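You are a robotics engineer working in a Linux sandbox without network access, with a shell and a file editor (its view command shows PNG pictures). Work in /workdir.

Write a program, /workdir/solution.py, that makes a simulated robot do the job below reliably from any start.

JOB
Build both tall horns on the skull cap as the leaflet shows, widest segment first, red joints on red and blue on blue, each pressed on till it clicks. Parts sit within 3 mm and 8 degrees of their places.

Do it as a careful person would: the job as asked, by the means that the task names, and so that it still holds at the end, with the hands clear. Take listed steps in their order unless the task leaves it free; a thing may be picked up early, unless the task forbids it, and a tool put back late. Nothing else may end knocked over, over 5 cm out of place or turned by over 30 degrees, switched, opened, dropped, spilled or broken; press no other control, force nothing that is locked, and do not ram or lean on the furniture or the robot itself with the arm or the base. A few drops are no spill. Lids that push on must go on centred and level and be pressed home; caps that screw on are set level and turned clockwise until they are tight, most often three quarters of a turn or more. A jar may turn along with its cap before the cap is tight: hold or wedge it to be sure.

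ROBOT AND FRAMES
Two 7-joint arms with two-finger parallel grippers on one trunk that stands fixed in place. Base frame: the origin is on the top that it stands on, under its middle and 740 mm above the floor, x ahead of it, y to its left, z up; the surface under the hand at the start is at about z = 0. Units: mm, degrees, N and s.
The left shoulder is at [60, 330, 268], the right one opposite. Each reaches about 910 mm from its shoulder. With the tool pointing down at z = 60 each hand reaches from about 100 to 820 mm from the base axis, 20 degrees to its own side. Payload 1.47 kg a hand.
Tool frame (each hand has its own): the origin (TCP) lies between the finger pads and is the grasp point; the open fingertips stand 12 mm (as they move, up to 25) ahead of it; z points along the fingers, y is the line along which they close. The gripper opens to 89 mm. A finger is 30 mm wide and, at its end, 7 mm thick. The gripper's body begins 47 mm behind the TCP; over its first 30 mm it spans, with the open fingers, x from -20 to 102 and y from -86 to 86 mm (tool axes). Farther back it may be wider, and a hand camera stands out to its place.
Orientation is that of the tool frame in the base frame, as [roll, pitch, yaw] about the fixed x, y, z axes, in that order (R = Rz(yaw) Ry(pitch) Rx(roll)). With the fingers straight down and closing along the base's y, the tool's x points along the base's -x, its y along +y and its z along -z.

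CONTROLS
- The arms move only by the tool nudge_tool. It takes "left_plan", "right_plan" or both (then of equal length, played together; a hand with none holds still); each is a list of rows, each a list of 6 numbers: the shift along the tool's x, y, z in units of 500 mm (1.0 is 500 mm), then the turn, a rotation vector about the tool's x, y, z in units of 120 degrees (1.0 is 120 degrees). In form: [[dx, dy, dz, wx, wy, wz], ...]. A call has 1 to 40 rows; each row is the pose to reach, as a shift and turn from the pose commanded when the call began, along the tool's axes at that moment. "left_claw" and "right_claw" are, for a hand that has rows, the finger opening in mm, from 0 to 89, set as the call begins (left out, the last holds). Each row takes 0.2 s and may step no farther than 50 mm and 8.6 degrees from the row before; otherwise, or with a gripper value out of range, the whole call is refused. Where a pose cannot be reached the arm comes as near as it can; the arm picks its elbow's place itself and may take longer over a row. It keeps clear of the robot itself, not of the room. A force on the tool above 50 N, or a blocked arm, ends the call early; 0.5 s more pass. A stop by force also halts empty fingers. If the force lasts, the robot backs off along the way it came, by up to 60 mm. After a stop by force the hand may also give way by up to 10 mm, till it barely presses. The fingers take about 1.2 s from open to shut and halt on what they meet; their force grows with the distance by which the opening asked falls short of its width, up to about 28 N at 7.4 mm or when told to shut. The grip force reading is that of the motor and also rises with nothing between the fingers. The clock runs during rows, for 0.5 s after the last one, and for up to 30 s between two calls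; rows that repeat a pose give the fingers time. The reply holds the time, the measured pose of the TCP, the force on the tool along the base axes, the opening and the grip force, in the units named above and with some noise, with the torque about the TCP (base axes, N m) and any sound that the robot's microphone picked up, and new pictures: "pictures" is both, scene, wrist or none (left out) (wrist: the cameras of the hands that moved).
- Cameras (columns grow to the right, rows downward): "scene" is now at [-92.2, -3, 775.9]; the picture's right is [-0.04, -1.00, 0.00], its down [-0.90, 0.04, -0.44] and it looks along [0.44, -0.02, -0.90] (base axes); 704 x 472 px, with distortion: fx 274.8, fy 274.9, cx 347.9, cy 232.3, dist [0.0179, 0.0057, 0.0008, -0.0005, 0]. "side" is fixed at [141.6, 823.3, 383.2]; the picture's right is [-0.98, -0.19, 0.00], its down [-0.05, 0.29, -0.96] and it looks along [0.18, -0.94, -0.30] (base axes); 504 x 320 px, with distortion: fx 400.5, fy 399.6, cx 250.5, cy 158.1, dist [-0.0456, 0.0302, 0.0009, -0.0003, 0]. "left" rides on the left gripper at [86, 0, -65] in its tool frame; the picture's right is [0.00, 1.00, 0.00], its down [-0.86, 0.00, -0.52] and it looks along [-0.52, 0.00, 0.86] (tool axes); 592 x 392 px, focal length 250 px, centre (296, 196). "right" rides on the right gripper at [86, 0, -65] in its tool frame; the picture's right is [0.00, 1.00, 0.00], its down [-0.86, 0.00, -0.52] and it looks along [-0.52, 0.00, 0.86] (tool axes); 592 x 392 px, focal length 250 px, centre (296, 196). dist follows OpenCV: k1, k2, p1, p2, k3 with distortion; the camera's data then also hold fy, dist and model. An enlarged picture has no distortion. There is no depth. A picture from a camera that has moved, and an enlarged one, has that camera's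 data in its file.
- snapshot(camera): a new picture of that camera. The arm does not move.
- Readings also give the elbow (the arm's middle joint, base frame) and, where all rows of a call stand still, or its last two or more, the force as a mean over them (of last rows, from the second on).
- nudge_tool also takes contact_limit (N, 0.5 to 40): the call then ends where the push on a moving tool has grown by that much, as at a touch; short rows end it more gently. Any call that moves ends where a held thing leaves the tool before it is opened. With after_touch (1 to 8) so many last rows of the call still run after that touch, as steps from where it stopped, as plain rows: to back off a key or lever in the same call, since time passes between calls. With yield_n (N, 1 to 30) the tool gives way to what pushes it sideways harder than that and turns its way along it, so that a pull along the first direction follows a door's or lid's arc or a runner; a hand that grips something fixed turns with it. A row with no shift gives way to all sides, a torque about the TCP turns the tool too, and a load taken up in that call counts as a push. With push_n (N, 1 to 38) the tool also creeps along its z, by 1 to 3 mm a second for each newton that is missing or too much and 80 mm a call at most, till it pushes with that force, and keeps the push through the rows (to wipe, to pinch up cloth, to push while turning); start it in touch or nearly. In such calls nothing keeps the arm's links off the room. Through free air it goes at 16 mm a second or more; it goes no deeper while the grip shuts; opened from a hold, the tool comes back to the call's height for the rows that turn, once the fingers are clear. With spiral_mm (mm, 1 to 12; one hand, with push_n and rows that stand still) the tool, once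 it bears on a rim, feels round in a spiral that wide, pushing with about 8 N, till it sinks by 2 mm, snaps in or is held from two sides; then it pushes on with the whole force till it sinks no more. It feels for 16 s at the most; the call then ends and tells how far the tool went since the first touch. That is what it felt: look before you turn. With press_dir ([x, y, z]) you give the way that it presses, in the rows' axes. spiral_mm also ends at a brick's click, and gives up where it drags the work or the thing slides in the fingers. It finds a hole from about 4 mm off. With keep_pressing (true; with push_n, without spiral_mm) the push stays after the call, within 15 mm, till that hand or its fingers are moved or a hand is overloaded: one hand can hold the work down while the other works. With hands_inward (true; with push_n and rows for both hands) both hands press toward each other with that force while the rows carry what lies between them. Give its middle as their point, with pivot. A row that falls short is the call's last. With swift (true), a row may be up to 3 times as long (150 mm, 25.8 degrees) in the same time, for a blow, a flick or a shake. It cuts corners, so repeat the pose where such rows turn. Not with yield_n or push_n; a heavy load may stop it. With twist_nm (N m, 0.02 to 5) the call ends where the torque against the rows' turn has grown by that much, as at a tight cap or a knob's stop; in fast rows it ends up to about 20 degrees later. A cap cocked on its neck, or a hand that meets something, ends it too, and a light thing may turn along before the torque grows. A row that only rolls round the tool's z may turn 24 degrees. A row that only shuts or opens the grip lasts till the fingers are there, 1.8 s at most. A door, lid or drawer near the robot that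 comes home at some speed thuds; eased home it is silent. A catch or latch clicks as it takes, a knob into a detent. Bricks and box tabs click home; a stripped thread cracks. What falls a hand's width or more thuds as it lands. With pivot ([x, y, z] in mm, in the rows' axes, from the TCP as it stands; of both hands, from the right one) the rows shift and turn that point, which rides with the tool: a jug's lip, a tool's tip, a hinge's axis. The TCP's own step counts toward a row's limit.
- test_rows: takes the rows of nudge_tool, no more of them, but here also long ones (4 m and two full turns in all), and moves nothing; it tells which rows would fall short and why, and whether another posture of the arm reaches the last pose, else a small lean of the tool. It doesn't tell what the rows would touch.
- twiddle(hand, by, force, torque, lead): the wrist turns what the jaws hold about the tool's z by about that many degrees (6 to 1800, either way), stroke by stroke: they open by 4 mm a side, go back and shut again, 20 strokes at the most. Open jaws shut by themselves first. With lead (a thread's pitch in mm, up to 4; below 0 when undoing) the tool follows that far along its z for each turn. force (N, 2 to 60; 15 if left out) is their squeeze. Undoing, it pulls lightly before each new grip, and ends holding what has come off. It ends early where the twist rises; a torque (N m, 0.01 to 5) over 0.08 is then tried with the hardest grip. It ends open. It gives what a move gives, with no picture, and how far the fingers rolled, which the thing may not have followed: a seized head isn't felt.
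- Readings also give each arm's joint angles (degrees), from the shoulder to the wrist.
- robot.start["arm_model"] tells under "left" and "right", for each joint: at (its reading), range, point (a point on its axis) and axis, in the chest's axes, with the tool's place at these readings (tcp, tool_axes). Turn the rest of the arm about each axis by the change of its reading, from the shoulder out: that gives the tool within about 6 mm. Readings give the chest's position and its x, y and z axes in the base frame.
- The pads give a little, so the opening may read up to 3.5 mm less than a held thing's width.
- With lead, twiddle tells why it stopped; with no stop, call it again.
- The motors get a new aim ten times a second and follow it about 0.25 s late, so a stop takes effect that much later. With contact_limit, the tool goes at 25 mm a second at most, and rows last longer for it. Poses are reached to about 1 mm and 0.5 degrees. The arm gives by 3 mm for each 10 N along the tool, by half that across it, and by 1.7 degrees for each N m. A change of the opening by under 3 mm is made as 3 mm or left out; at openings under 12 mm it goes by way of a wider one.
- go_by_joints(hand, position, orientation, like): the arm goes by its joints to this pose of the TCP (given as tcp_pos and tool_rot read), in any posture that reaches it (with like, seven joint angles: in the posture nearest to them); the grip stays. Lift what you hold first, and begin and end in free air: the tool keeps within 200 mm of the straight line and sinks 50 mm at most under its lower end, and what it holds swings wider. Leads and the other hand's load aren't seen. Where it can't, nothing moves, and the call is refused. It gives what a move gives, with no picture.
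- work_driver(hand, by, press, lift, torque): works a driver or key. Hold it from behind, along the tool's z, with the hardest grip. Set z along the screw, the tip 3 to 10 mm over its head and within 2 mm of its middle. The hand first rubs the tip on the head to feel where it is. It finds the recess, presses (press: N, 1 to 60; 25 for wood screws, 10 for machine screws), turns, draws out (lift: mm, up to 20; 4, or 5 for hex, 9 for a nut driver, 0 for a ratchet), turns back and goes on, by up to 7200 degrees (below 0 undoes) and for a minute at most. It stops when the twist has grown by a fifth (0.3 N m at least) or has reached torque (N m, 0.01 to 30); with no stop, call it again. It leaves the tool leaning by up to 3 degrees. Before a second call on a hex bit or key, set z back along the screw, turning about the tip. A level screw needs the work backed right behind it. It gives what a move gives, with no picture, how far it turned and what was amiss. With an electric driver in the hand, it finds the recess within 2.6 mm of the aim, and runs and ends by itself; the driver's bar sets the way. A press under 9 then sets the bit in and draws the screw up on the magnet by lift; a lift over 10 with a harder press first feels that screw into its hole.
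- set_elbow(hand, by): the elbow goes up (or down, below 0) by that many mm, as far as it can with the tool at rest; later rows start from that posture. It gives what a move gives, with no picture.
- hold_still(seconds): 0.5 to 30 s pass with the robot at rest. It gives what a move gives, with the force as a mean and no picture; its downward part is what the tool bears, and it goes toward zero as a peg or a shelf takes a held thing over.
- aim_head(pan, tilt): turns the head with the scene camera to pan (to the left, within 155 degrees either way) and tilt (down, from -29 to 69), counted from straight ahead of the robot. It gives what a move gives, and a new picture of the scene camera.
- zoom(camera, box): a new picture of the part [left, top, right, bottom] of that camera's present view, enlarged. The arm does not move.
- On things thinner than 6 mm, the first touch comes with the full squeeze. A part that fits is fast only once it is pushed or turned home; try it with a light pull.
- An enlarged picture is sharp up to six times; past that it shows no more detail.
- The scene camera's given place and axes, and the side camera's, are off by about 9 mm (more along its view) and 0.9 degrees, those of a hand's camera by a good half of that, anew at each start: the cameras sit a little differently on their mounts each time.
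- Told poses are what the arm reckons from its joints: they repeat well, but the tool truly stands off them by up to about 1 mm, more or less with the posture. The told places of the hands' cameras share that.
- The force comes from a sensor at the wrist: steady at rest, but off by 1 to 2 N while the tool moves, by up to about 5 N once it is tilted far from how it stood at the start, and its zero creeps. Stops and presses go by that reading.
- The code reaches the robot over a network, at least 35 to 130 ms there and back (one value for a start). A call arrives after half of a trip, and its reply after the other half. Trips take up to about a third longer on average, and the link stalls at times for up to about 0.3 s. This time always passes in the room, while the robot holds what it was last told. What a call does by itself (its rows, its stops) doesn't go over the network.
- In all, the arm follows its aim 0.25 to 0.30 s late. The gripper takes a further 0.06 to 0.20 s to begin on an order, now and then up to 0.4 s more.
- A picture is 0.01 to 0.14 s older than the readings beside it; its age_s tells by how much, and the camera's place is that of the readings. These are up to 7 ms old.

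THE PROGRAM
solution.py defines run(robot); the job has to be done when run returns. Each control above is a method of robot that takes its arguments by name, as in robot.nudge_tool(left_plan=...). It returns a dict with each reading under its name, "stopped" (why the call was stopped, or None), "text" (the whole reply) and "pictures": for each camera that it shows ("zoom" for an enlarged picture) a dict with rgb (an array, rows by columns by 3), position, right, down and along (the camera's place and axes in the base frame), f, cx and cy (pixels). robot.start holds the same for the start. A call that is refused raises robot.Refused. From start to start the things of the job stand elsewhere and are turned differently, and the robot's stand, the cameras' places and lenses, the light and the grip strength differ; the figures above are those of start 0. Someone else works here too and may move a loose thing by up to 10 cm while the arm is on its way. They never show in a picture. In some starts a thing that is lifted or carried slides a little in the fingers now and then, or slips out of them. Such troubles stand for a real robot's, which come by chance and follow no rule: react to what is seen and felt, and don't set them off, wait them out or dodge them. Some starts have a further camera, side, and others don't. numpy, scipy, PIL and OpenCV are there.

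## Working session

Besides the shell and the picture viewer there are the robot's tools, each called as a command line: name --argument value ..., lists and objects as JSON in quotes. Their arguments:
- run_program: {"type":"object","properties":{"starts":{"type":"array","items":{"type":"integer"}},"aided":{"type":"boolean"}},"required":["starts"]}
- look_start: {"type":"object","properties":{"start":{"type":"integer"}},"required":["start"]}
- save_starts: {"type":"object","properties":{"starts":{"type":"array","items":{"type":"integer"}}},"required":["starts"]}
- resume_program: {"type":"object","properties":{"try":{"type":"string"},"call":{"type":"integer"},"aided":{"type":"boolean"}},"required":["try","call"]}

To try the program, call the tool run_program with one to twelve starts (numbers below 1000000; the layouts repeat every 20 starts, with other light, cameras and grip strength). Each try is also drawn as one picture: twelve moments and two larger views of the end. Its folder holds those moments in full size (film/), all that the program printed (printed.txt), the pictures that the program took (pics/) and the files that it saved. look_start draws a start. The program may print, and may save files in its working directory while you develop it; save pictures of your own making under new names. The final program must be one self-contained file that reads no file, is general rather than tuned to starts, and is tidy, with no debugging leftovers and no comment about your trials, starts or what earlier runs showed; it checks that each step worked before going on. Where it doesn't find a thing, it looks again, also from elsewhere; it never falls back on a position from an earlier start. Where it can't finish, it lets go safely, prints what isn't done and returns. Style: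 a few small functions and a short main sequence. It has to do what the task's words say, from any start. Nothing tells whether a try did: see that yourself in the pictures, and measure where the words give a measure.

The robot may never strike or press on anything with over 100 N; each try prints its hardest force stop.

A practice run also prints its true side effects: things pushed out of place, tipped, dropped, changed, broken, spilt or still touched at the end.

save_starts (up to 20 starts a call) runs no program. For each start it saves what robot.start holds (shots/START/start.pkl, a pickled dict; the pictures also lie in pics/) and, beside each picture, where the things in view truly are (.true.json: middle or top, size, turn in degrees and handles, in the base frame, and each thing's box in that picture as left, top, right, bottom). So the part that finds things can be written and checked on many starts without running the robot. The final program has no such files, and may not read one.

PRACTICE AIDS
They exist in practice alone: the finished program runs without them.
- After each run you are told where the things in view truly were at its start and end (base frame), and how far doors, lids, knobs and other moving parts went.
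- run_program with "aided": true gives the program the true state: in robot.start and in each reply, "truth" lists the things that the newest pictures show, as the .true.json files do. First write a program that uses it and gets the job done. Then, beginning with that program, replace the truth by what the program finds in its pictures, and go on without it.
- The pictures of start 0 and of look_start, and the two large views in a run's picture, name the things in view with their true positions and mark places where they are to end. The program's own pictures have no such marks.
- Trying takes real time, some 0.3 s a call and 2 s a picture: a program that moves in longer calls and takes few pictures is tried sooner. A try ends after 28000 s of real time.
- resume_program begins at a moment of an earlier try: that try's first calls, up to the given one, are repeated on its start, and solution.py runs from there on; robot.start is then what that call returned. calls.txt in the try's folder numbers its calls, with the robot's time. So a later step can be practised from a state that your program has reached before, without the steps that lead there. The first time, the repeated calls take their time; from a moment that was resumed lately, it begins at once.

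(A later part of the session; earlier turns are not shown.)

```bash
cd /workdir && ls -la . src dev && cat src/a_head.py src/b_arm.py
```

```text
.:
total 64
drwxr-xr-x  8 agent agent  4096 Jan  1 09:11 .
drwxr-xr-x 22 root  root   4096 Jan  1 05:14 ..
drwxr-xr-x  2 agent agent  4096 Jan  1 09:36 dev
drwxr-xr-x  2 agent agent  4096 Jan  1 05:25 pics
drwxr-xr-x 31 agent agent  4096 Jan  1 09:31 runs
drwxr-xr-x 62 agent agent  4096 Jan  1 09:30 shots
-rw-r--r--  1 agent agent 29115 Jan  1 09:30 solution.py
drwxr-xr-x  2 agent agent  4096 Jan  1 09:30 src
drwxr-xr-x  3 agent agent  4096 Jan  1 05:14 start0

dev:
total 71556
drwxr-xr-x 2 agent agent     4096 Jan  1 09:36 .
drwxr-xr-x 8 agent agent     4096 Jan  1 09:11 ..
-rw-r--r-- 1 agent agent     3257 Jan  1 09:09 G.pkl
-rw-r--r-- 1 agent agent      548 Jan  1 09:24 boot.py
-rw-r--r-- 1 agent agent     8036 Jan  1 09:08 bundle.py
-rw-r--r-- 1 agent agent      477 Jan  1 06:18 cal0.pkl
-rw-r--r-- 1 agent agent     2738 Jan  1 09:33 cal20.pkl
-rw-r--r-- 1 agent agent     1197 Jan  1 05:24 e1.py
-rw-r--r-- 1 agent agent     1692 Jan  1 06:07 e2.py
-rw-r--r-- 1 agent agent     1563 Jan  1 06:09 e3.py
-rw-r--r-- 1 agent agent     9100 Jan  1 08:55 e4.py
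-rw-r--r-- 1 agent agent     1010 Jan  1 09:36 ev.py
-rw-r--r-- 1 agent agent      890 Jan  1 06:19 faces.pkl
-rw-r--r-- 1 agent agent      462 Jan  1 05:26 geo.py
-rw-r--r-- 1 agent agent     2994 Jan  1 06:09 kin.py
-rw-r--r-- 1 agent agent     2495 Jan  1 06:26 lib.py
-rw-r--r-- 1 agent agent      460 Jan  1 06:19 load.py
-rw-r--r-- 1 agent agent     1374 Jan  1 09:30 log.py
-rw-r--r-- 1 agent agent      977 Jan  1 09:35 mkset.py
-rw-r--r-- 1 agent agent     1458 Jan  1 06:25 mock.py
-rw-r--r-- 1 agent agent     1311 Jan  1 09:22 mock2.py
-rw-r--r-- 1 agent agent     3315 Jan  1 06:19 model.py
-rw-r--r-- 1 agent agent      497 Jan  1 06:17 mont.py
-rw-r--r-- 1 agent agent     1916 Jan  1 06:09 mv.py
-rw-r--r-- 1 agent agent     6767 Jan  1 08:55 plan.py
-rw-r--r-- 1 agent agent 73134224 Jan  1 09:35 set.pkl
-rw-r--r-- 1 agent agent      938 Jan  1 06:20 shapes.pkl
-rw-r--r-- 1 agent agent     2553 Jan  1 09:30 t1.py
-rw-r--r-- 1 agent agent     1692 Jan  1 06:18 vis.py
-rw-r--r-- 1 agent agent      796 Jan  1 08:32 x.py

src:
total 40
drwxr-xr-x 2 agent agent  4096 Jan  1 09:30 .
drwxr-xr-x 8 agent agent  4096 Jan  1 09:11 ..
-rw-r--r-- 1 agent agent  1943 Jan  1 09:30 a_head.py
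-rw-r--r-- 1 agent agent 13756 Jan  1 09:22 b_arm.py
-rw-r--r-- 1 agent agent  9785 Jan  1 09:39 c_vision.py
"""Builds both tall horns on the skull cap, level by level.

The head camera finds the parts roughly; a hand camera then measures each part, its place in the
fingers and the peg it goes on by fitting the part's outline. Poses are 4 x 4 matrices; mm, degrees, N.
"""
from collections import namedtuple

import cv2
import numpy as np
from numpy.linalg import inv, norm
from scipy.optimize import least_squares
from scipy.spatial.transform import Rotation

RED, OCHRE, BLUE = -1, 0, 1     # red and blue are also the signs by which the horns are mirrored
TINTS = {RED: (1, -1.5, 0.5), OCHRE: (0, 1, -1), BLUE: (-0.5, -0.5, 1)}      # weights of log R, G, B
CAP, TIP = -1, 6            # the levels below and above the six segments
RISE = 27.0                 # height of a segment's body
JOINT_HEIGHT = 46.0         # of the cap's joints over the board
JOINT_SPACING = 92.0
CHAMFER = 1.25              # of a peg's top
UP = np.array([0.0, 0.0, 1.0])


class Trouble(Exception):
    """A step did not work out."""


# ---------------------------------------------------------------- geometry

def frame(shift=(0, 0, 0), turn=(0, 0, 0)):
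    pose = np.eye(4)
    pose[:3, :3] = Rotation.from_rotvec(turn, degrees=True).as_matrix()
    pose[:3, 3] = shift
    return pose


def upright(point, yaw):
    return frame(point, (0, 0, yaw))


def raised(pose, height):
    return frame(height * UP) @ pose


def place(pose):
    return pose[:3, 3]


def turn_of(pose):
    return Rotation.from_matrix(pose[:3, :3]).as_rotvec(degrees=True)


def yaw_of(pose):
    return np.degrees(np.arctan2(pose[1, 0], pose[0, 0]))


def carry(pose, points):
    return points @ pose[:3, :3].T + place(pose)


def unit(v):
    return v / norm(v, axis=-1, keepdims=True)


def swapped(matrices):
    return np.swapaxes(matrices, -1, -2)


def distances(a, b):
    return np.sqrt(np.abs((a * a).sum(-1)[..., None] + (b * b).sum(-1)[..., None, :] - 2 * a @ swapped(b)))


# ---------------------------------------------------------------- the arms and the room

UPPER_ARM, FOREARM, WRIST = np.array([[52.5, 0, 293], [-77.5, 0, 342.5], [-76, 0, 246.8]])
FLANGE = np.diag([-1.0, -1.0, 1.0])
LOWEST = np.array([-125, -65, -125, 15, -172, -80, -168])
HIGHEST = np.array([125, 100, 125, 178, 172, 150, 168])
PARKS = np.array([(0, -30, 0, 110, 0, 100, -90), (-6, -42, 10, 105, 0, 117, -90), (100, 10, -104, 88, 10, 95, -90)], float)
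# Balls that enclose an arm: link, origin (shoulder, elbow, wrist), x, y (inboard), z, radius.
ARM_BALLS = [
    (0, 0, 0, 0, -230, 60), (0, 0, 0, 0, -160, 52), (0, 0, 0, 0, -80, 54), (0, 0, 0, 0, 0, 58), (0, 0, 0, -30, -20, 60),
    (1, 0, 0, 75, 0, 58), (1, 0, 0, 75, 70, 56), (1, 0, 0, 65, 130, 56), (1, 0, 0, 0, 150, 52),
    (2, 0, 0, 0, 210, 52), (2, 1, -20, 0, -30, 54), (2, 1, 0, 0, 0, 54),
    (3, 1, 0, -72, 0, 54), (3, 1, -40, -72, 45, 52), (3, 1, -75, -65, 95, 52), (3, 1, -77, 0, 130, 48), (3, 1, -77, 0, 200, 46),
    (4, 2, 0, 0, -85, 48), (4, 2, 0, -45, -70, 46), (4, 2, 0, -50, 0, 48), (4, 2, 0, 0, 0, 48),
    (5, 2, -76, 0, 0, 46), (5, 2, -76, 0, 60, 44), (5, 2, -76, 0, 115, 48)]
SHOULDER_BALLS, WRIST_BALLS = slice(9), slice(17, None)


def hand_balls(opening):
    """Balls that enclose the gripper, its camera and its load: x, y, z, radius in the tool frame."""
    half = opening / 2
    tip = np.sqrt(55 ** 2 - (half - 9) ** 2) - 30
    finger = [(-8, 3, -6, 7), (8, 3, -6, 7), (0, 6, -22, 14), (0, 12, -42, 17), (0, 22, -68, 21)]
    body = [(0, 0, -115, 44), (-35, 0, -115, 28), (0, 22, -75, 30), (0, -22, -75, 30),
            (86, 0, -65, 20), (55, 0, -88, 16), (0, 0, 6, 22)]
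    return np.array(body + [(x, side * (half + y), tip + z, r) for side in (1, -1) for x, y, z, r in finger])


def about(axis, angles):
    angles = np.asarray(angles)
    i, j = (axis + 1) % 3, (axis + 2) % 3
    turns = np.zeros(angles.shape + (3, 3))
    turns[..., axis, axis] = 1
    turns[..., i, i] = turns[..., j, j] = np.cos(angles)
    turns[..., j, i], turns[..., i, j] = np.sin(angles), -np.sin(angles)
    return turns


def triad(a, b):
    normal = unit(np.cross(a, b))
    return np.stack([a, normal, np.cross(a, normal)], -1)


class Arm:
    """Kinematics of one arm; the left one mirrors the right one."""

    def __init__(self, side):
        self.inboard = 1 if side == "right" else -1
        self.shoulder = np.array([60, -330.0 * self.inboard, 268])
        self.signs = np.resize([self.inboard, 1], 7)

    def forward(self, q):
        """The links' turns, the shoulder, elbow and wrist, and the tool's place and turn."""
        links = [np.eye(3)]
        for i, angle in enumerate(np.moveaxis(np.radians(q * self.signs), -1, 0)):
            links.append(links[-1] @ about(1 if i % 2 else 2, angle))
        elbow = self.shoulder + links[3] @ UPPER_ARM
        wrist = elbow + links[4] @ FOREARM
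        return links[1:], (self.shoulder, elbow, wrist), wrist + links[6] @ WRIST, links[7] @ FLANGE

    def balls(self, q, opening):
        links, origins, point, turn = self.forward(q)
        hand = hand_balls(opening)
        centres = np.stack([origins[o] + links[k] @ [x, y * self.inboard, z] for k, o, x, y, z, _ in ARM_BALLS], -2)
        centres = np.concatenate([centres, point[..., None, :] + hand[:, :3] @ swapped(turn)], -2)
        return centres, np.r_[[ball[5] for ball in ARM_BALLS], hand[:, 3]]

    @np.errstate(invalid="ignore")
    def postures(self, pose):
        """Joint angles that reach the pose, for a sweep of the last joint."""
        q7 = np.radians(np.arange(LOWEST[6], HIGHEST[6], 3))
        link6 = pose[:3, :3] @ FLANGE @ about(2, -q7)
        reach = place(pose) - link6 @ WRIST - self.shoulder
        a, b = norm(UPPER_ARM), norm(FOREARM)
        q4 = (np.arccos(((reach ** 2).sum(1) - a * a - b * b) / (2 * a * b))
              + np.arcsin(UPPER_ARM[0] / a) - np.arcsin(FOREARM[0] / b))
        bend, reach, axis6 = about(1, q4), unit(reach), link6[:, :, 1]
        span = unit(UPPER_ARM + bend @ FOREARM)
        across = np.cross(axis6, reach)
        share = ((span * bend[:, :, 2]).sum(1) / norm(across, axis=1))[:, None]
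        found = []
        for wrist in (1, -1):
            axis5 = unit(np.cross(across, axis6)) * share + wrist * unit(across) * np.sqrt(1 - share ** 2)
            link3 = triad(reach, axis5) @ swapped(triad(span, bend[:, :, 2]))
            rest = swapped(link3 @ bend) @ link6
            q5, q6 = np.arctan2(-rest[:, 0, 1], rest[:, 1, 1]), np.arctan2(-rest[:, 2, 0], rest[:, 2, 2])
            for s in (1, -1):
                found.append(np.c_[np.arctan2(s * link3[:, 1, 2], s * link3[:, 0, 2]), s * np.arccos(link3[:, 2, 2]),
                                   np.arctan2(s * link3[:, 2, 1], -s * link3[:, 2, 0]), q4, q5, q6, q7])
        q = np.degrees(np.concatenate(found)) * self.signs
        return q[((q >= LOWEST) & (q <= HIGHEST)).all(1) & (np.abs(q[:, 5]) > 15)]


def gap(balls, others):
    return (distances(balls[0], others[0]) - balls[1][:, None] - others[1]).min((-1, -2))


class Room:
    """The space the arms keep to: between the walls, before the leaning leaflet and off the things,
    which are upright cylinders (x, y, radius, top)."""

    def __init__(self):
        self.right, self.left, self.far = -465.0, 465.0, 420.0
        self.things = {"unseen": (520, 0, 380, 150), "unseen left": (330, 420, 200, 150), "unseen right": (330, -420, 200, 150)}

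    def widen(self, y, margin):
        self.right, self.left = min(self.right, np.min(y - margin)), max(self.left, np.max(y + margin))

    def clearance(self, balls, other_arm, ignore=(), slack=-10):
        centres, r = balls
        x, y, z = np.moveaxis(centres, -1, 0)
        walls = np.minimum(y - self.right, self.left - y) + 12
        leaflet = np.maximum((self.far + z / 2 - x) / 1.12, np.minimum(z - 275, self.far + 225 - x)) + 8
        head_post = np.hypot(y, x + 0.14 * z) - 35
        table = np.where(np.arange(len(r)) > 5, z + 16, np.inf)
        free = np.min([walls, leaflet, head_post, table], 0)
        things = np.array([thing for name, thing in self.things.items() if name not in ignore])
        if len(things):
            beside = np.maximum(distances(centres[..., :2], things[:, :2]) - things[:, 2], 0)
            free = np.minimum(free, np.hypot(beside, np.maximum(z[..., None] - things[:, 3], 0)).min(-1) + slack)
        own = gap(*[(centres[..., part, :], r[part]) for part in (WRIST_BALLS, SHOULDER_BALLS)]) + 10
        return np.min([(free - r).min(-1), own, gap(balls, other_arm) - 28], 0)


def awkwardness(q, clearance):
    twist = np.abs(q[:, 4])
    return 30 * np.exp((26 - clearance.clip(-20, 40)) / 6) + np.minimum(twist, 320 - twist)


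class Hand:
    """One arm with its gripper and camera."""

    def __init__(self, robot, side, room):
        self.robot, self.side, self.room, self.arm = robot, side, room, Arm(side)
        self.other = None
        self.reply = robot.start
        self.mount = frame((86, 0, -65), (0, -31.2, 0)) @ frame(turn=(0, 0, 90))
        self.random = np.random.default_rng(0)
        self.snapped = False
        centres, r = self.balls()
        room.widen(centres[:, 1], r - 25)

    def read(self, name):
        return np.array(self.reply[f"{self.side}_{name}"], float)

    @property
    def pose(self):
        return frame(self.read("tcp_pos"), Rotation.from_euler("xyz", self.read("tool_rot"), degrees=True).as_rotvec(degrees=True))

    def balls(self, q=None):
        return self.arm.balls(self.read("joint angles") if q is None else q, self.read("width").clip(40, 89))

    def nudge(self, change, claw=None, step=40, rest=1, **options):
        """Moves straight by a change of pose, given in the tool frame; tells whether it ran to its end."""
        count = int(np.ceil(max(norm(place(change)) / step, norm(turn_of(change)) / 6, 1)))
        shares = np.minimum(np.arange(1, count + rest + 1) / count, 1)
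        options[self.side + "_plan"] = np.outer(shares, np.r_[place(change) / 500, turn_of(change) / 120]).tolist()
        if claw is not None:
            options[self.side + "_claw"] = float(min(claw, 89))
        self.reply = self.robot.nudge_tool(**options)
        self.snapped |= "snap" in self.reply["text"]
        return not self.reply["stopped"]

    def shift(self, by, **options):
        return self.nudge(frame(self.pose[:3, :3].T @ by), **options)

    def go(self, pose, **options):
        """Moves straight to a pose; tells whether it got there."""
        done = self.nudge(inv(self.pose) @ pose, **options)
        return done and norm(place(self.pose) - place(pose)) < 3

    def stations(self, poses, opening, other_arm, ignore=()):
        """Postures at the first pose, and the least clearance on going on straight through the others."""
        first = q = self.arm.postures(poses[0])
        clearance = np.full(len(first), 40.0)
        for pose in poses:
            options = self.arm.postures(pose)
            if not len(options) or not len(first):
                return first[:0], clearance[:0]
            before, q = q, options[distances(q, options).argmin(1)]
            clearance = np.minimum(clearance, self.room.clearance(self.arm.balls(q, opening), other_arm, ignore, 10))
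            clearance[np.abs(q - before).max(1) > 45] = -99
        return first, clearance

    def rate(self, chains, wanted):
        """Cost and least clearance of joint moves along chains of postures; a tight start only has to be left."""
        start, end = chains[:, :-1], chains[:, 1:]
        length = norm((end - start) * [1, 1, 1, 1, 0.7, 0.7, 0.4], axis=-1)
        share = np.linspace(0, 1, int(np.clip(length.max() / 6, 8, 24)))[:, None, None, None]
        q = start + (end - start) * share
        clearance = self.room.clearance(self.balls(q), self.other.balls())
        covered = np.cumsum(length, 1) - length * (1 - share[..., 0])
        clearance += np.maximum(wanted - clearance[0, 0, 0] - 0.3 * covered, 0)
        tool = self.arm.forward(q)[2]
        clearance = np.minimum(clearance, 165 - norm(tool - tool[0] - (tool[-1] - tool[0]) * share, axis=-1))
        clearance = np.minimum(clearance, 55 + tool[..., 2] - tool[[0, -1], ..., 2].min(0))
        least, tight = clearance.min((0, 2)), (np.maximum(22 - clearance, 0) ** 2).mean(0)
        return (length * (0.5 + tight / 30)).sum(1) + 10 * np.maximum(wanted - least, 0) ** 1.5, least

    def plan(self, goals, costs):
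        """A clear chain of postures to one of the goals, with as few stops as will do."""
        here = self.read("joint angles")
        wanted = np.clip(self.room.clearance(self.balls(goals), self.other.balls()).max() - 2, 4, 16)
        best = np.inf, None, None
        for stops in range(4):
            goal = self.random.integers(len(goals), size=150) if stops else np.arange(len(goals))
            chains = here + (goals[goal, None] - here) * np.linspace(0, 1, stops + 2)[:, None]
            kept = 0
            for spread in (30, 25, 20, 14, 10, 7, 4) if stops else (0,):
                inner = chains[kept:, 1:-1]
                inner += self.random.normal(0, spread, inner.shape) * (self.random.random(inner.shape) < 0.7)
                inner[:] = inner.clip(LOWEST + 6, HIGHEST - 6)
                cost, least = self.rate(chains, wanted)
                cost += costs[goal] + 40 * stops
                order = np.argsort(cost)[:8]
                if cost[order[0]] < best[0]:
                    best = cost[order[0]], chains[order[0], 1:], least[order[0]]
                order, kept = np.resize(order, 64), 8
                chains, goal = chains[order], goal[order]
            if best[2] >= wanted:
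                break
        return best[1] if best[2] >= wanted - 8 else None

    def reach(self, goals, costs):
        for _ in range(5):
            chain = self.plan(goals, costs)
            if chain is not None and all(self.take_posture(q) for q in chain):
                return
        raise Trouble(f"the {self.side} arm finds no clear way")

    def take_posture(self, q):
        _, _, point, turn = self.arm.forward(q)
        try:
            self.reply = self.robot.go_by_joints(
                hand=self.side, position=point.tolist(), like=q.tolist(),
                orientation=Rotation.from_matrix(turn).as_euler("xyz", degrees=True).tolist())
        except self.robot.Refused:
            return False
        return not self.reply["stopped"] and np.abs(self.read("joint angles") - q).max() < 15

    def travel(self, poses, opening, ignore=()):
        """Goes to the first pose in a posture from which the others can be reached in a straight line."""
        q, clearance = self.stations(poses, opening, self.other.balls(), ignore)
        if not len(q) or clearance.max() < 5:
            raise Trouble(f"the {self.side} hand has no room there")
        costs = awkwardness(q, clearance)
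        order = np.argsort(costs + 0.2 * np.abs(q - self.read("joint angles")).max(1))[:16]
        self.reach(q[order], costs[order])
        self.go(poses[0], claw=opening, rest=3)

    def look(self, point, half, tool=None):
        """An enlarged picture of a point's surroundings."""
        camera = (self.pose if tool is None else tool) @ self.mount
        x, y, z = carry(inv(camera), point)
        corners = np.array([x - 1.5 * half, y - half, x + 1.5 * half, y + half]) * 250 / z + [296, 196, 296, 196]
        box = corners.clip([0, 0, 60, 40], [532, 352, 592, 392]).astype(int).tolist()
        return Picture(self.robot.zoom(camera=self.side, box=box)["pictures"]["zoom"], camera)

    def park(self, which=0):
        if np.abs(self.read("joint angles") - PARKS[which]).max() > 10:
            self.reach(PARKS[[which]], np.zeros(1))
```

```bash
cd /workdir && cat src/c_vision.py && cat dev/t1.py dev/log.py dev/boot.py
```

```text
# ---------------------------------------------------------------- the parts and their pictures

TUNE = [1.7, 2.5, 10, 0.06, 0.75, 0.074, 0.73, 5, 1.0]


class Shape:
    """The slice of a horn between two levels, with the joint on top; without height, that joint alone.

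    Its origin is the middle of its foot, and x points to the flat that keys its joints.
    """
    AROUND = carry(np.eye(4), np.array([(np.cos(a), np.sin(a), 0) for a in np.radians(np.arange(0, 360, 5))]))

    def __init__(self, colour, low, high):
        z = np.linspace(low * RISE, high * RISE, 60 * (high - low) + 1)
        t = z / (8 * RISE)
        spine = np.c_[58 * t - 7.38 * np.sin(2 * np.pi * t), colour * 46 * t * t, z]
        smooth = 1.25 + 23.8 * (1 - t) ** 0.7
        ribs = np.abs(np.sin(np.pi * z / 9)) ** TUNE[6] * np.interp(z, [90, 170, 195, 205], [TUNE[5], 0.08, 0.045, -0.08])
        self.colour, self.level, self.pointed = colour, low, high == 8
        self.spine, self.radii = spine - spine[0], smooth * (1 + ribs)
        self.top, self.face, self.peg = self.spine[-1], min(smooth[-1], 24.1), 0.42 * smooth[-1]
        self.flat, self.peg_height = 0.61 * self.peg, 9 if high < 4 else 8
        self.anchor = self.spine[38] if self.pointed else self.top      # the middle of its patch of colour

    def holds(self, points, peg=True):
        z, local = points[..., 2], points - self.top
        x, y, r = (np.interp(z, self.spine[:, 2], values) for values in (*self.spine.T[:2], self.radii))
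        body = (z > 0.12) & (z < self.top[2] - 0.12) & (np.hypot(points[..., 0] - x, points[..., 1] - y) < r - 0.12)
        below_top = self.peg_height - local[..., 2]
        return body | (peg and not self.pointed) & (local[..., 2] > 0) & (below_top > 0.12) & (local[..., 0] < self.flat - 0.12) & (
            norm(local[..., :2], axis=-1) < self.peg - 0.12 - np.maximum(CHAMFER - below_top, 0))

    def outline(self, eye):
        """Points and tangents of the body's outline."""
        height = self.spine[:, 2]
        skin = self.spine[:, None] + self.radii[:, None, None] * self.AROUND
        slope = np.gradient(self.radii, height)[:, None] + np.gradient(self.spine, height, axis=0) @ self.AROUND.T
        normal = self.AROUND - slope[..., None] * UP
        facing = ((eye - skin) * normal).sum(-1)
        grid = np.dstack([skin, normal, facing])
        found = [np.c_[skin[0], np.cross(UP, self.AROUND)][facing[0] > 0]]
        for a, b in ((grid[:-1], grid[1:]), (grid[::2], np.roll(grid[::2], 1, 1))):
            a, b = (side[a[..., 6] * b[..., 6] < 0] for side in (a, b))
            graze = a + (b - a) * a[:, 6:] / (a[:, 6:] - b[:, 6:])
            found.append(np.c_[graze[:, :3], np.cross(graze[:, 3:6], eye - graze[:, :3])])
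        found = np.concatenate(found)
        return found[~self.hides(found[:, :3], unit(found[:, :3] - eye))]

    def rims(self):
        """Points and tangents of the joint's edges."""
        circle = np.c_[self.AROUND, np.cross(UP, self.AROUND)]
        found = [circle * np.repeat([self.face, 1], 3)]
        for radius, z in ((self.peg, 0), (self.peg, self.peg_height - CHAMFER), (self.peg - CHAMFER, self.peg_height)):
            arc = circle[::2] * np.repeat([radius, 1], 3) + [0, 0, z, 0, 0, 0]
            found.append(arc[arc[:, 0] < self.flat])
            if z in (0, self.peg_height):
                half = 0.85 * np.sqrt(max(radius ** 2 - self.flat ** 2, 0))
                found.append([(self.flat, y, z, 0, 1, 0) for y in np.linspace(-half, half, int(TUNE[2] * half) + 1)])
        return np.concatenate(found) + np.r_[self.top, 0, 0, 0]

    def hides(self, points, directions):
        return self.holds(points[:, None] + directions[:, None] * np.arange(0.6, 50, 0.9)[:, None]).any(1)

    def edges(self, eye):
        """The edge points seen from the eye, and for each the direction across its edge."""
        found = np.concatenate(([self.outline(eye)] if self.top[2] else []) + ([] if self.pointed else [self.rims()]))
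        sight = unit(eye - found[:, :3])
        seen = ~self.hides(found[:, :3], sight)
        return found[seen, :3], unit(np.cross(found[:, 3:], sight))[seen]


class Picture:
    """An enlarged picture and the pose of its camera (x right, y down, z along the view)."""

    def __init__(self, data, camera=None):
        self.rgb = cv2.GaussianBlur(cv2.medianBlur(data["rgb"], TUNE[7]).astype(np.float32), (0, 0), TUNE[8])
        self.f, self.middle = data["f"], np.array([data["cx"], data["cy"]]) - 0.5
        self.camera = camera
        if camera is None:
            self.camera = np.eye(4)
            self.camera[:3] = np.transpose([data[key] for key in ("right", "down", "along", "position")])

    def project(self, points):
        local = carry(inv(self.camera), points)
        return local[..., :2] / local[..., 2:] * self.f + self.middle

    def on_level(self, pixels, z):
        rays = np.c_[(pixels - self.middle) / self.f, np.ones(len(pixels))] @ self.camera[:3, :3].T
        return place(self.camera) + rays * (z - self.camera[2, 3]) / rays[:, 2:]

    def colours(self, points):
        u, v = np.moveaxis(self.project(points).astype(np.float32), -1, 0)
        return cv2.remap(self.rgb, u, v, cv2.INTER_LINEAR, borderMode=cv2.BORDER_REPLICATE)

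    def edges_near(self, points, across, reach):
        """How far from each point, within reach, an edge lies, and how distinct it is (0 to 1)."""
        step = 0.6 * norm(points.mean(0) - place(self.camera)) / self.f
        count = int(max(reach / step, 3)) + 3
        offsets = step * np.arange(-count, count + 1)
        profile = self.colours(points[:, None] + across[:, None] * offsets[:, None])
        change, level = profile[:, 4:] - profile[:, :-4], profile[:, 2:-2] + 25
        shade = change.sum(2, keepdims=True) / level.sum(2, keepdims=True)
        contrast = np.hypot(TUNE[0] * shade[..., 0], TUNE[1] * norm(change - shade * level, axis=2) / level.mean(2))
        inner, before, after = contrast[:, 1:-1], contrast[:, :-2], contrast[:, 2:]
        peaks = np.where((inner > before) & (inner >= after), inner, 0)
        at = np.arange(len(points)), (peaks ** TUNE[4] * np.exp(-0.7 * np.linspace(-1, 1, 2 * count - 5) ** 2)).argmax(1)
        between = 0.5 * (after - before) / np.maximum(2 * inner - before - after, 1e-6)
        return offsets[3:-3][at[1]] + step * between[at].clip(-1, 1), peaks[at] ** 2 / (peaks[at] ** 2 + TUNE[3] ** 2)


def fit(shape, guess, pictures, spread, reaches=(3, 2, 1.2, 0.7, 0.5)):
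    """The pose that lays the shape's edges on those of the pictures, and how well they then match (0 to 1).

    The spread tells how far the guess may be off, along and about each of its axes.
    """
    pose, stiffness = guess, 1 / np.square(spread)
    for reach in reaches:
        rows = []
        for picture in pictures:
            points, across = shape.edges(carry(inv(pose), place(picture.camera)))
            found = picture.edges_near(carry(pose, points), across @ pose[:3, :3].T, reach)
            rows.append(np.c_[across, np.radians(np.cross(points, across)), np.transpose(found)])
        slopes, offsets, strength = np.split(np.concatenate(rows), [6, 7], 1)
        drift, step = inv(guess) @ pose, np.zeros((6, 1))
        pull = (stiffness * np.r_[place(drift), turn_of(drift)])[:, None]
        for width in (1, 0.5, 0.3, 0.3):
            weights = strength / (1 + ((offsets - slopes @ step) / (width * reach)) ** 2)
            step = np.linalg.solve(slopes.T @ (weights * slopes) + np.diag(stiffness), slopes.T @ (weights * offsets) - pull)
        pose = pose @ frame(*step.reshape(2, 3))
    return pose, weights.mean()


def patches(picture, shape, z):
    """The middle and radius of each sharp, solid patch of the shape's colour, taken to lie at height z."""
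    size = np.array(picture.rgb.shape[1::-1])
    pixel = norm(picture.on_level(size[None] / 2, z) - place(picture.camera)) / picture.f
    tint = np.log(picture.rgb + 12) @ np.float32(TINTS[OCHRE if shape.pointed else shape.colour])
    if shape.pointed:
        tint = cv2.morphologyEx(tint, cv2.MORPH_TOPHAT, np.ones((int(32 / pixel),) * 2))
    slope = np.hypot(*np.gradient(tint))
    found, kept = [], []
    for threshold in np.geomspace(0.08, 1.0, 16):
        for contour in cv2.findContours(np.uint8(tint > threshold), cv2.RETR_LIST, cv2.CHAIN_APPROX_NONE)[0]:
            pixels = contour[:, 0]
            if len(pixels) < 35 / pixel or pixels.min() == 0 or (pixels == size - 1).any():
                continue
            rim = np.float32(picture.on_level(pixels, z)[:, :2])
            area, x, y = (cv2.moments(rim)[key] for key in ("m00", "m10", "m01"))
            hull = 1.15 * cv2.contourArea(cv2.convexHull(rim)) if shape.pointed else 3.14 * cv2.minEnclosingCircle(rim)[1] ** 2
            if max(150, 0.72 * hull) < area < 2500 and tint[tuple(np.int32(pixels.mean(0))[::-1])] > threshold:
                sharpness = np.percentile(slope[pixels[:, 1], pixels[:, 0]], 25)
                found.append((sharpness, np.array([x / area, y / area, z]), np.sqrt(area / np.pi) + pixel / 2))
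    for sharpness, middle, radius in sorted(found, key=lambda patch: -patch[0] * patch[2]):
        if sharpness > 0.008 and all(norm(middle - other) > max(radius, size) for other, size, _ in kept):
            kept.append((middle, radius, sharpness))
    return kept


def recognise(shape, anchor, picture, spread, yaws=range(0, 360, 20)):
    """The best fit of a standing shape whose patch of colour lies at the anchor, whichever way it is turned."""
    tries = [fit(shape, upright(anchor, yaw) @ frame(-shape.anchor), [picture], spread, (4, 2.5, 1.5, 0.8)) for yaw in yaws]
    return fit(shape, max(tries, key=lambda found: found[1])[0], [picture], spread, (1.2, 0.7, 0.5))
import pickle
def down(yaw,pitch=0,roll=0):
    return frame(turn=(0,0,yaw))@frame(turn=(0,180,0))@frame(turn=(0,pitch,0))@frame(turn=(roll,0,0))
def run(robot):
    room=Room(); R,L=Hand(robot,'right',room),Hand(robot,'left',room); L.other,R.other=R,L
    data=[]
    def keep(p,what,H=None):
        data.append(dict(robot.lastpic,camera=p.camera,what=what,tool=H and H.pose,side=H and H.side))
    R.park(); L.park()
    r=robot.aim_head(pan=0,tilt=64); sc=robot.lastpic=r['pictures']['scene']; keep(Picture(sc),('scene',))
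    T=[t for t in r['truth'] if 'jointed' in t['name']]+[t for t in robot.start['truth'] if t['name']=='skull cap']; print(len(T))
    cam=Picture(sc).camera
    for sg in (1,-1):
        P=carry(inv(cam),np.array([[x,y*sg,30] for x in (90,500) for y in (-50,500)]))
        uv=P[:,:2]/P[:,2:]*sc['f']+[sc['cx'],sc['cy']]
        box=np.r_[uv.min(0),uv.max(0)].clip(0,[704,472,704,472]).astype(int).tolist(); print(box)
        keep(Picture(robot.zoom(camera='scene',box=box)['pictures']['zoom']),('tile',sg))
    pts=np.array([t['centre'] for t in T]); room.widen(pts[:,1],128); room.far=pts[:,0].max()+52
    room.things={i:(*t['centre'][:2],max(t['size'][:2])/2,t['foot_top_z'][1]) for i,t in enumerate(T) if 'jointed' in t['name']}
    c=np.r_[[t for t in T if t['name']=='skull cap'][0]['centre'][:2],55.]
    room.things.update({('cap',k):(c[0],c[1]+k*45,70,32) for k in (-1,0,1)}); room.things.update({('j',k):(c[0],c[1]+k*46,30,65) for k in (-1,1)})
    for H in (L,R):
        sg=-H.arm.inboard
        for yaw,pitch,roll,d in [(-90,0,0,260),(-90,20,0,180),(180,0,0,170),(180,15,20,200),(180,15,-20,200),(90,0,0,180)]:
            P=down(yaw*sg,pitch,roll); P[:3,3]=c-carry(P@H.mount,np.array([0,0,d]))
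            try: H.travel([P],89)
            except Trouble as e: print(H.side,yaw,pitch,roll,e); continue
            for m in (RED,BLUE): keep(H.look(c+[0,-46*m,0],38),('cap',m,yaw,pitch,roll),H)
        for i,t in enumerate(T):
            x,y,_=t['centre']
            if 'jointed' not in t['name'] or y*sg<0 or not (max(t['size'][:2])>53 or 'tip' in t['name'] or (t['size'][0]<36 and x>300)): continue
            for yaw in ((t['yaw']+180*(y>0)+180,) if 'tip' not in t['name'] else (-90*sg,180)):
                P=frame((x,y,117))@down(yaw)
                try: H.travel([P],89)
                except Trouble as e: print(H.side,i,yaw,e); continue
                keep(H.look(np.array([x,y,32]),42),('part',i),H)
        H.park()
    print(H.reply['clock'])
    pickle.dump((T,data),open('data.pkl','wb'))


import pickle, time, json
class Logged:
    def __init__(s, robot):
        s.robot=robot; s.start=robot.start; s.Refused=robot.Refused; s.n=0; s.f=open('log.txt','w'); s.last=robot.start; s.truth=robot.start.get('truth')
    def __getattr__(s,name):
        def call(**a):
            s.n+=1; side=a.get('hand') or ('left' if 'left_plan' in a else 'right')
            args={k:(np.round(np.array(v[-1])*[500,500,500,120,120,120],1).tolist()+[len(v)] if k.endswith('plan') else np.round(v,1).tolist() if isinstance(v,list) else v) for k,v in a.items()}
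            try: r=getattr(s.robot,name)(**a)
            except s.Refused as e:
                s.n-=1; print('REFUSED',name,args,e,file=s.f,flush=True); raise
            if r.get('truth'): s.truth=r['truth']
            if name=='zoom': s.lastpic=r['pictures']['zoom']; print(s.n,name,args,file=s.f,flush=True); return r
            s.last=r
            extra=[l for l in r['text'].split('\n') if not l.startswith(('left_','right_','clock','chest','head','left joints','right joints'))]
            print(s.n,name,args,'->',r['clock'],r[side+'_tcp_pos'],r[side+'_tool_rot'],'F',r[side+'_wrist_force'],'M',r[side+'_moment'],'w',r[side+'_width'],'q',np.round(r[side+'_joint angles']).astype(int).tolist(),extra,file=s.f,flush=True)
            return r
        return call
_run=run
def run(robot): _run(Logged(robot))
import pickle,glob,json,time,sys
for f in ('src/a_head','src/b_arm','src/c_vision','dev/mont'): exec(open('/workdir/'+f+'.py').read())
np.set_printoptions(suppress=True,precision=2,linewidth=190)
NOMINAL=frame((86, 0, -65), (0, -31.2, 0)) @ frame(turn=(0, 0, 90))
def overlay(pic,shape,pose,im=None):
    im=pic.rgb.clip(0,255).astype(np.uint8) if im is None else im
    P,_=shape.edges(carry(inv(pose),place(pic.camera)))
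    for p in pic.project(carry(pose,P)): cv2.circle(im,(int(p[0]*8),int(p[1]*8)),9,(0,255,0),-1,cv2.LINE_AA,3)
    return im
```

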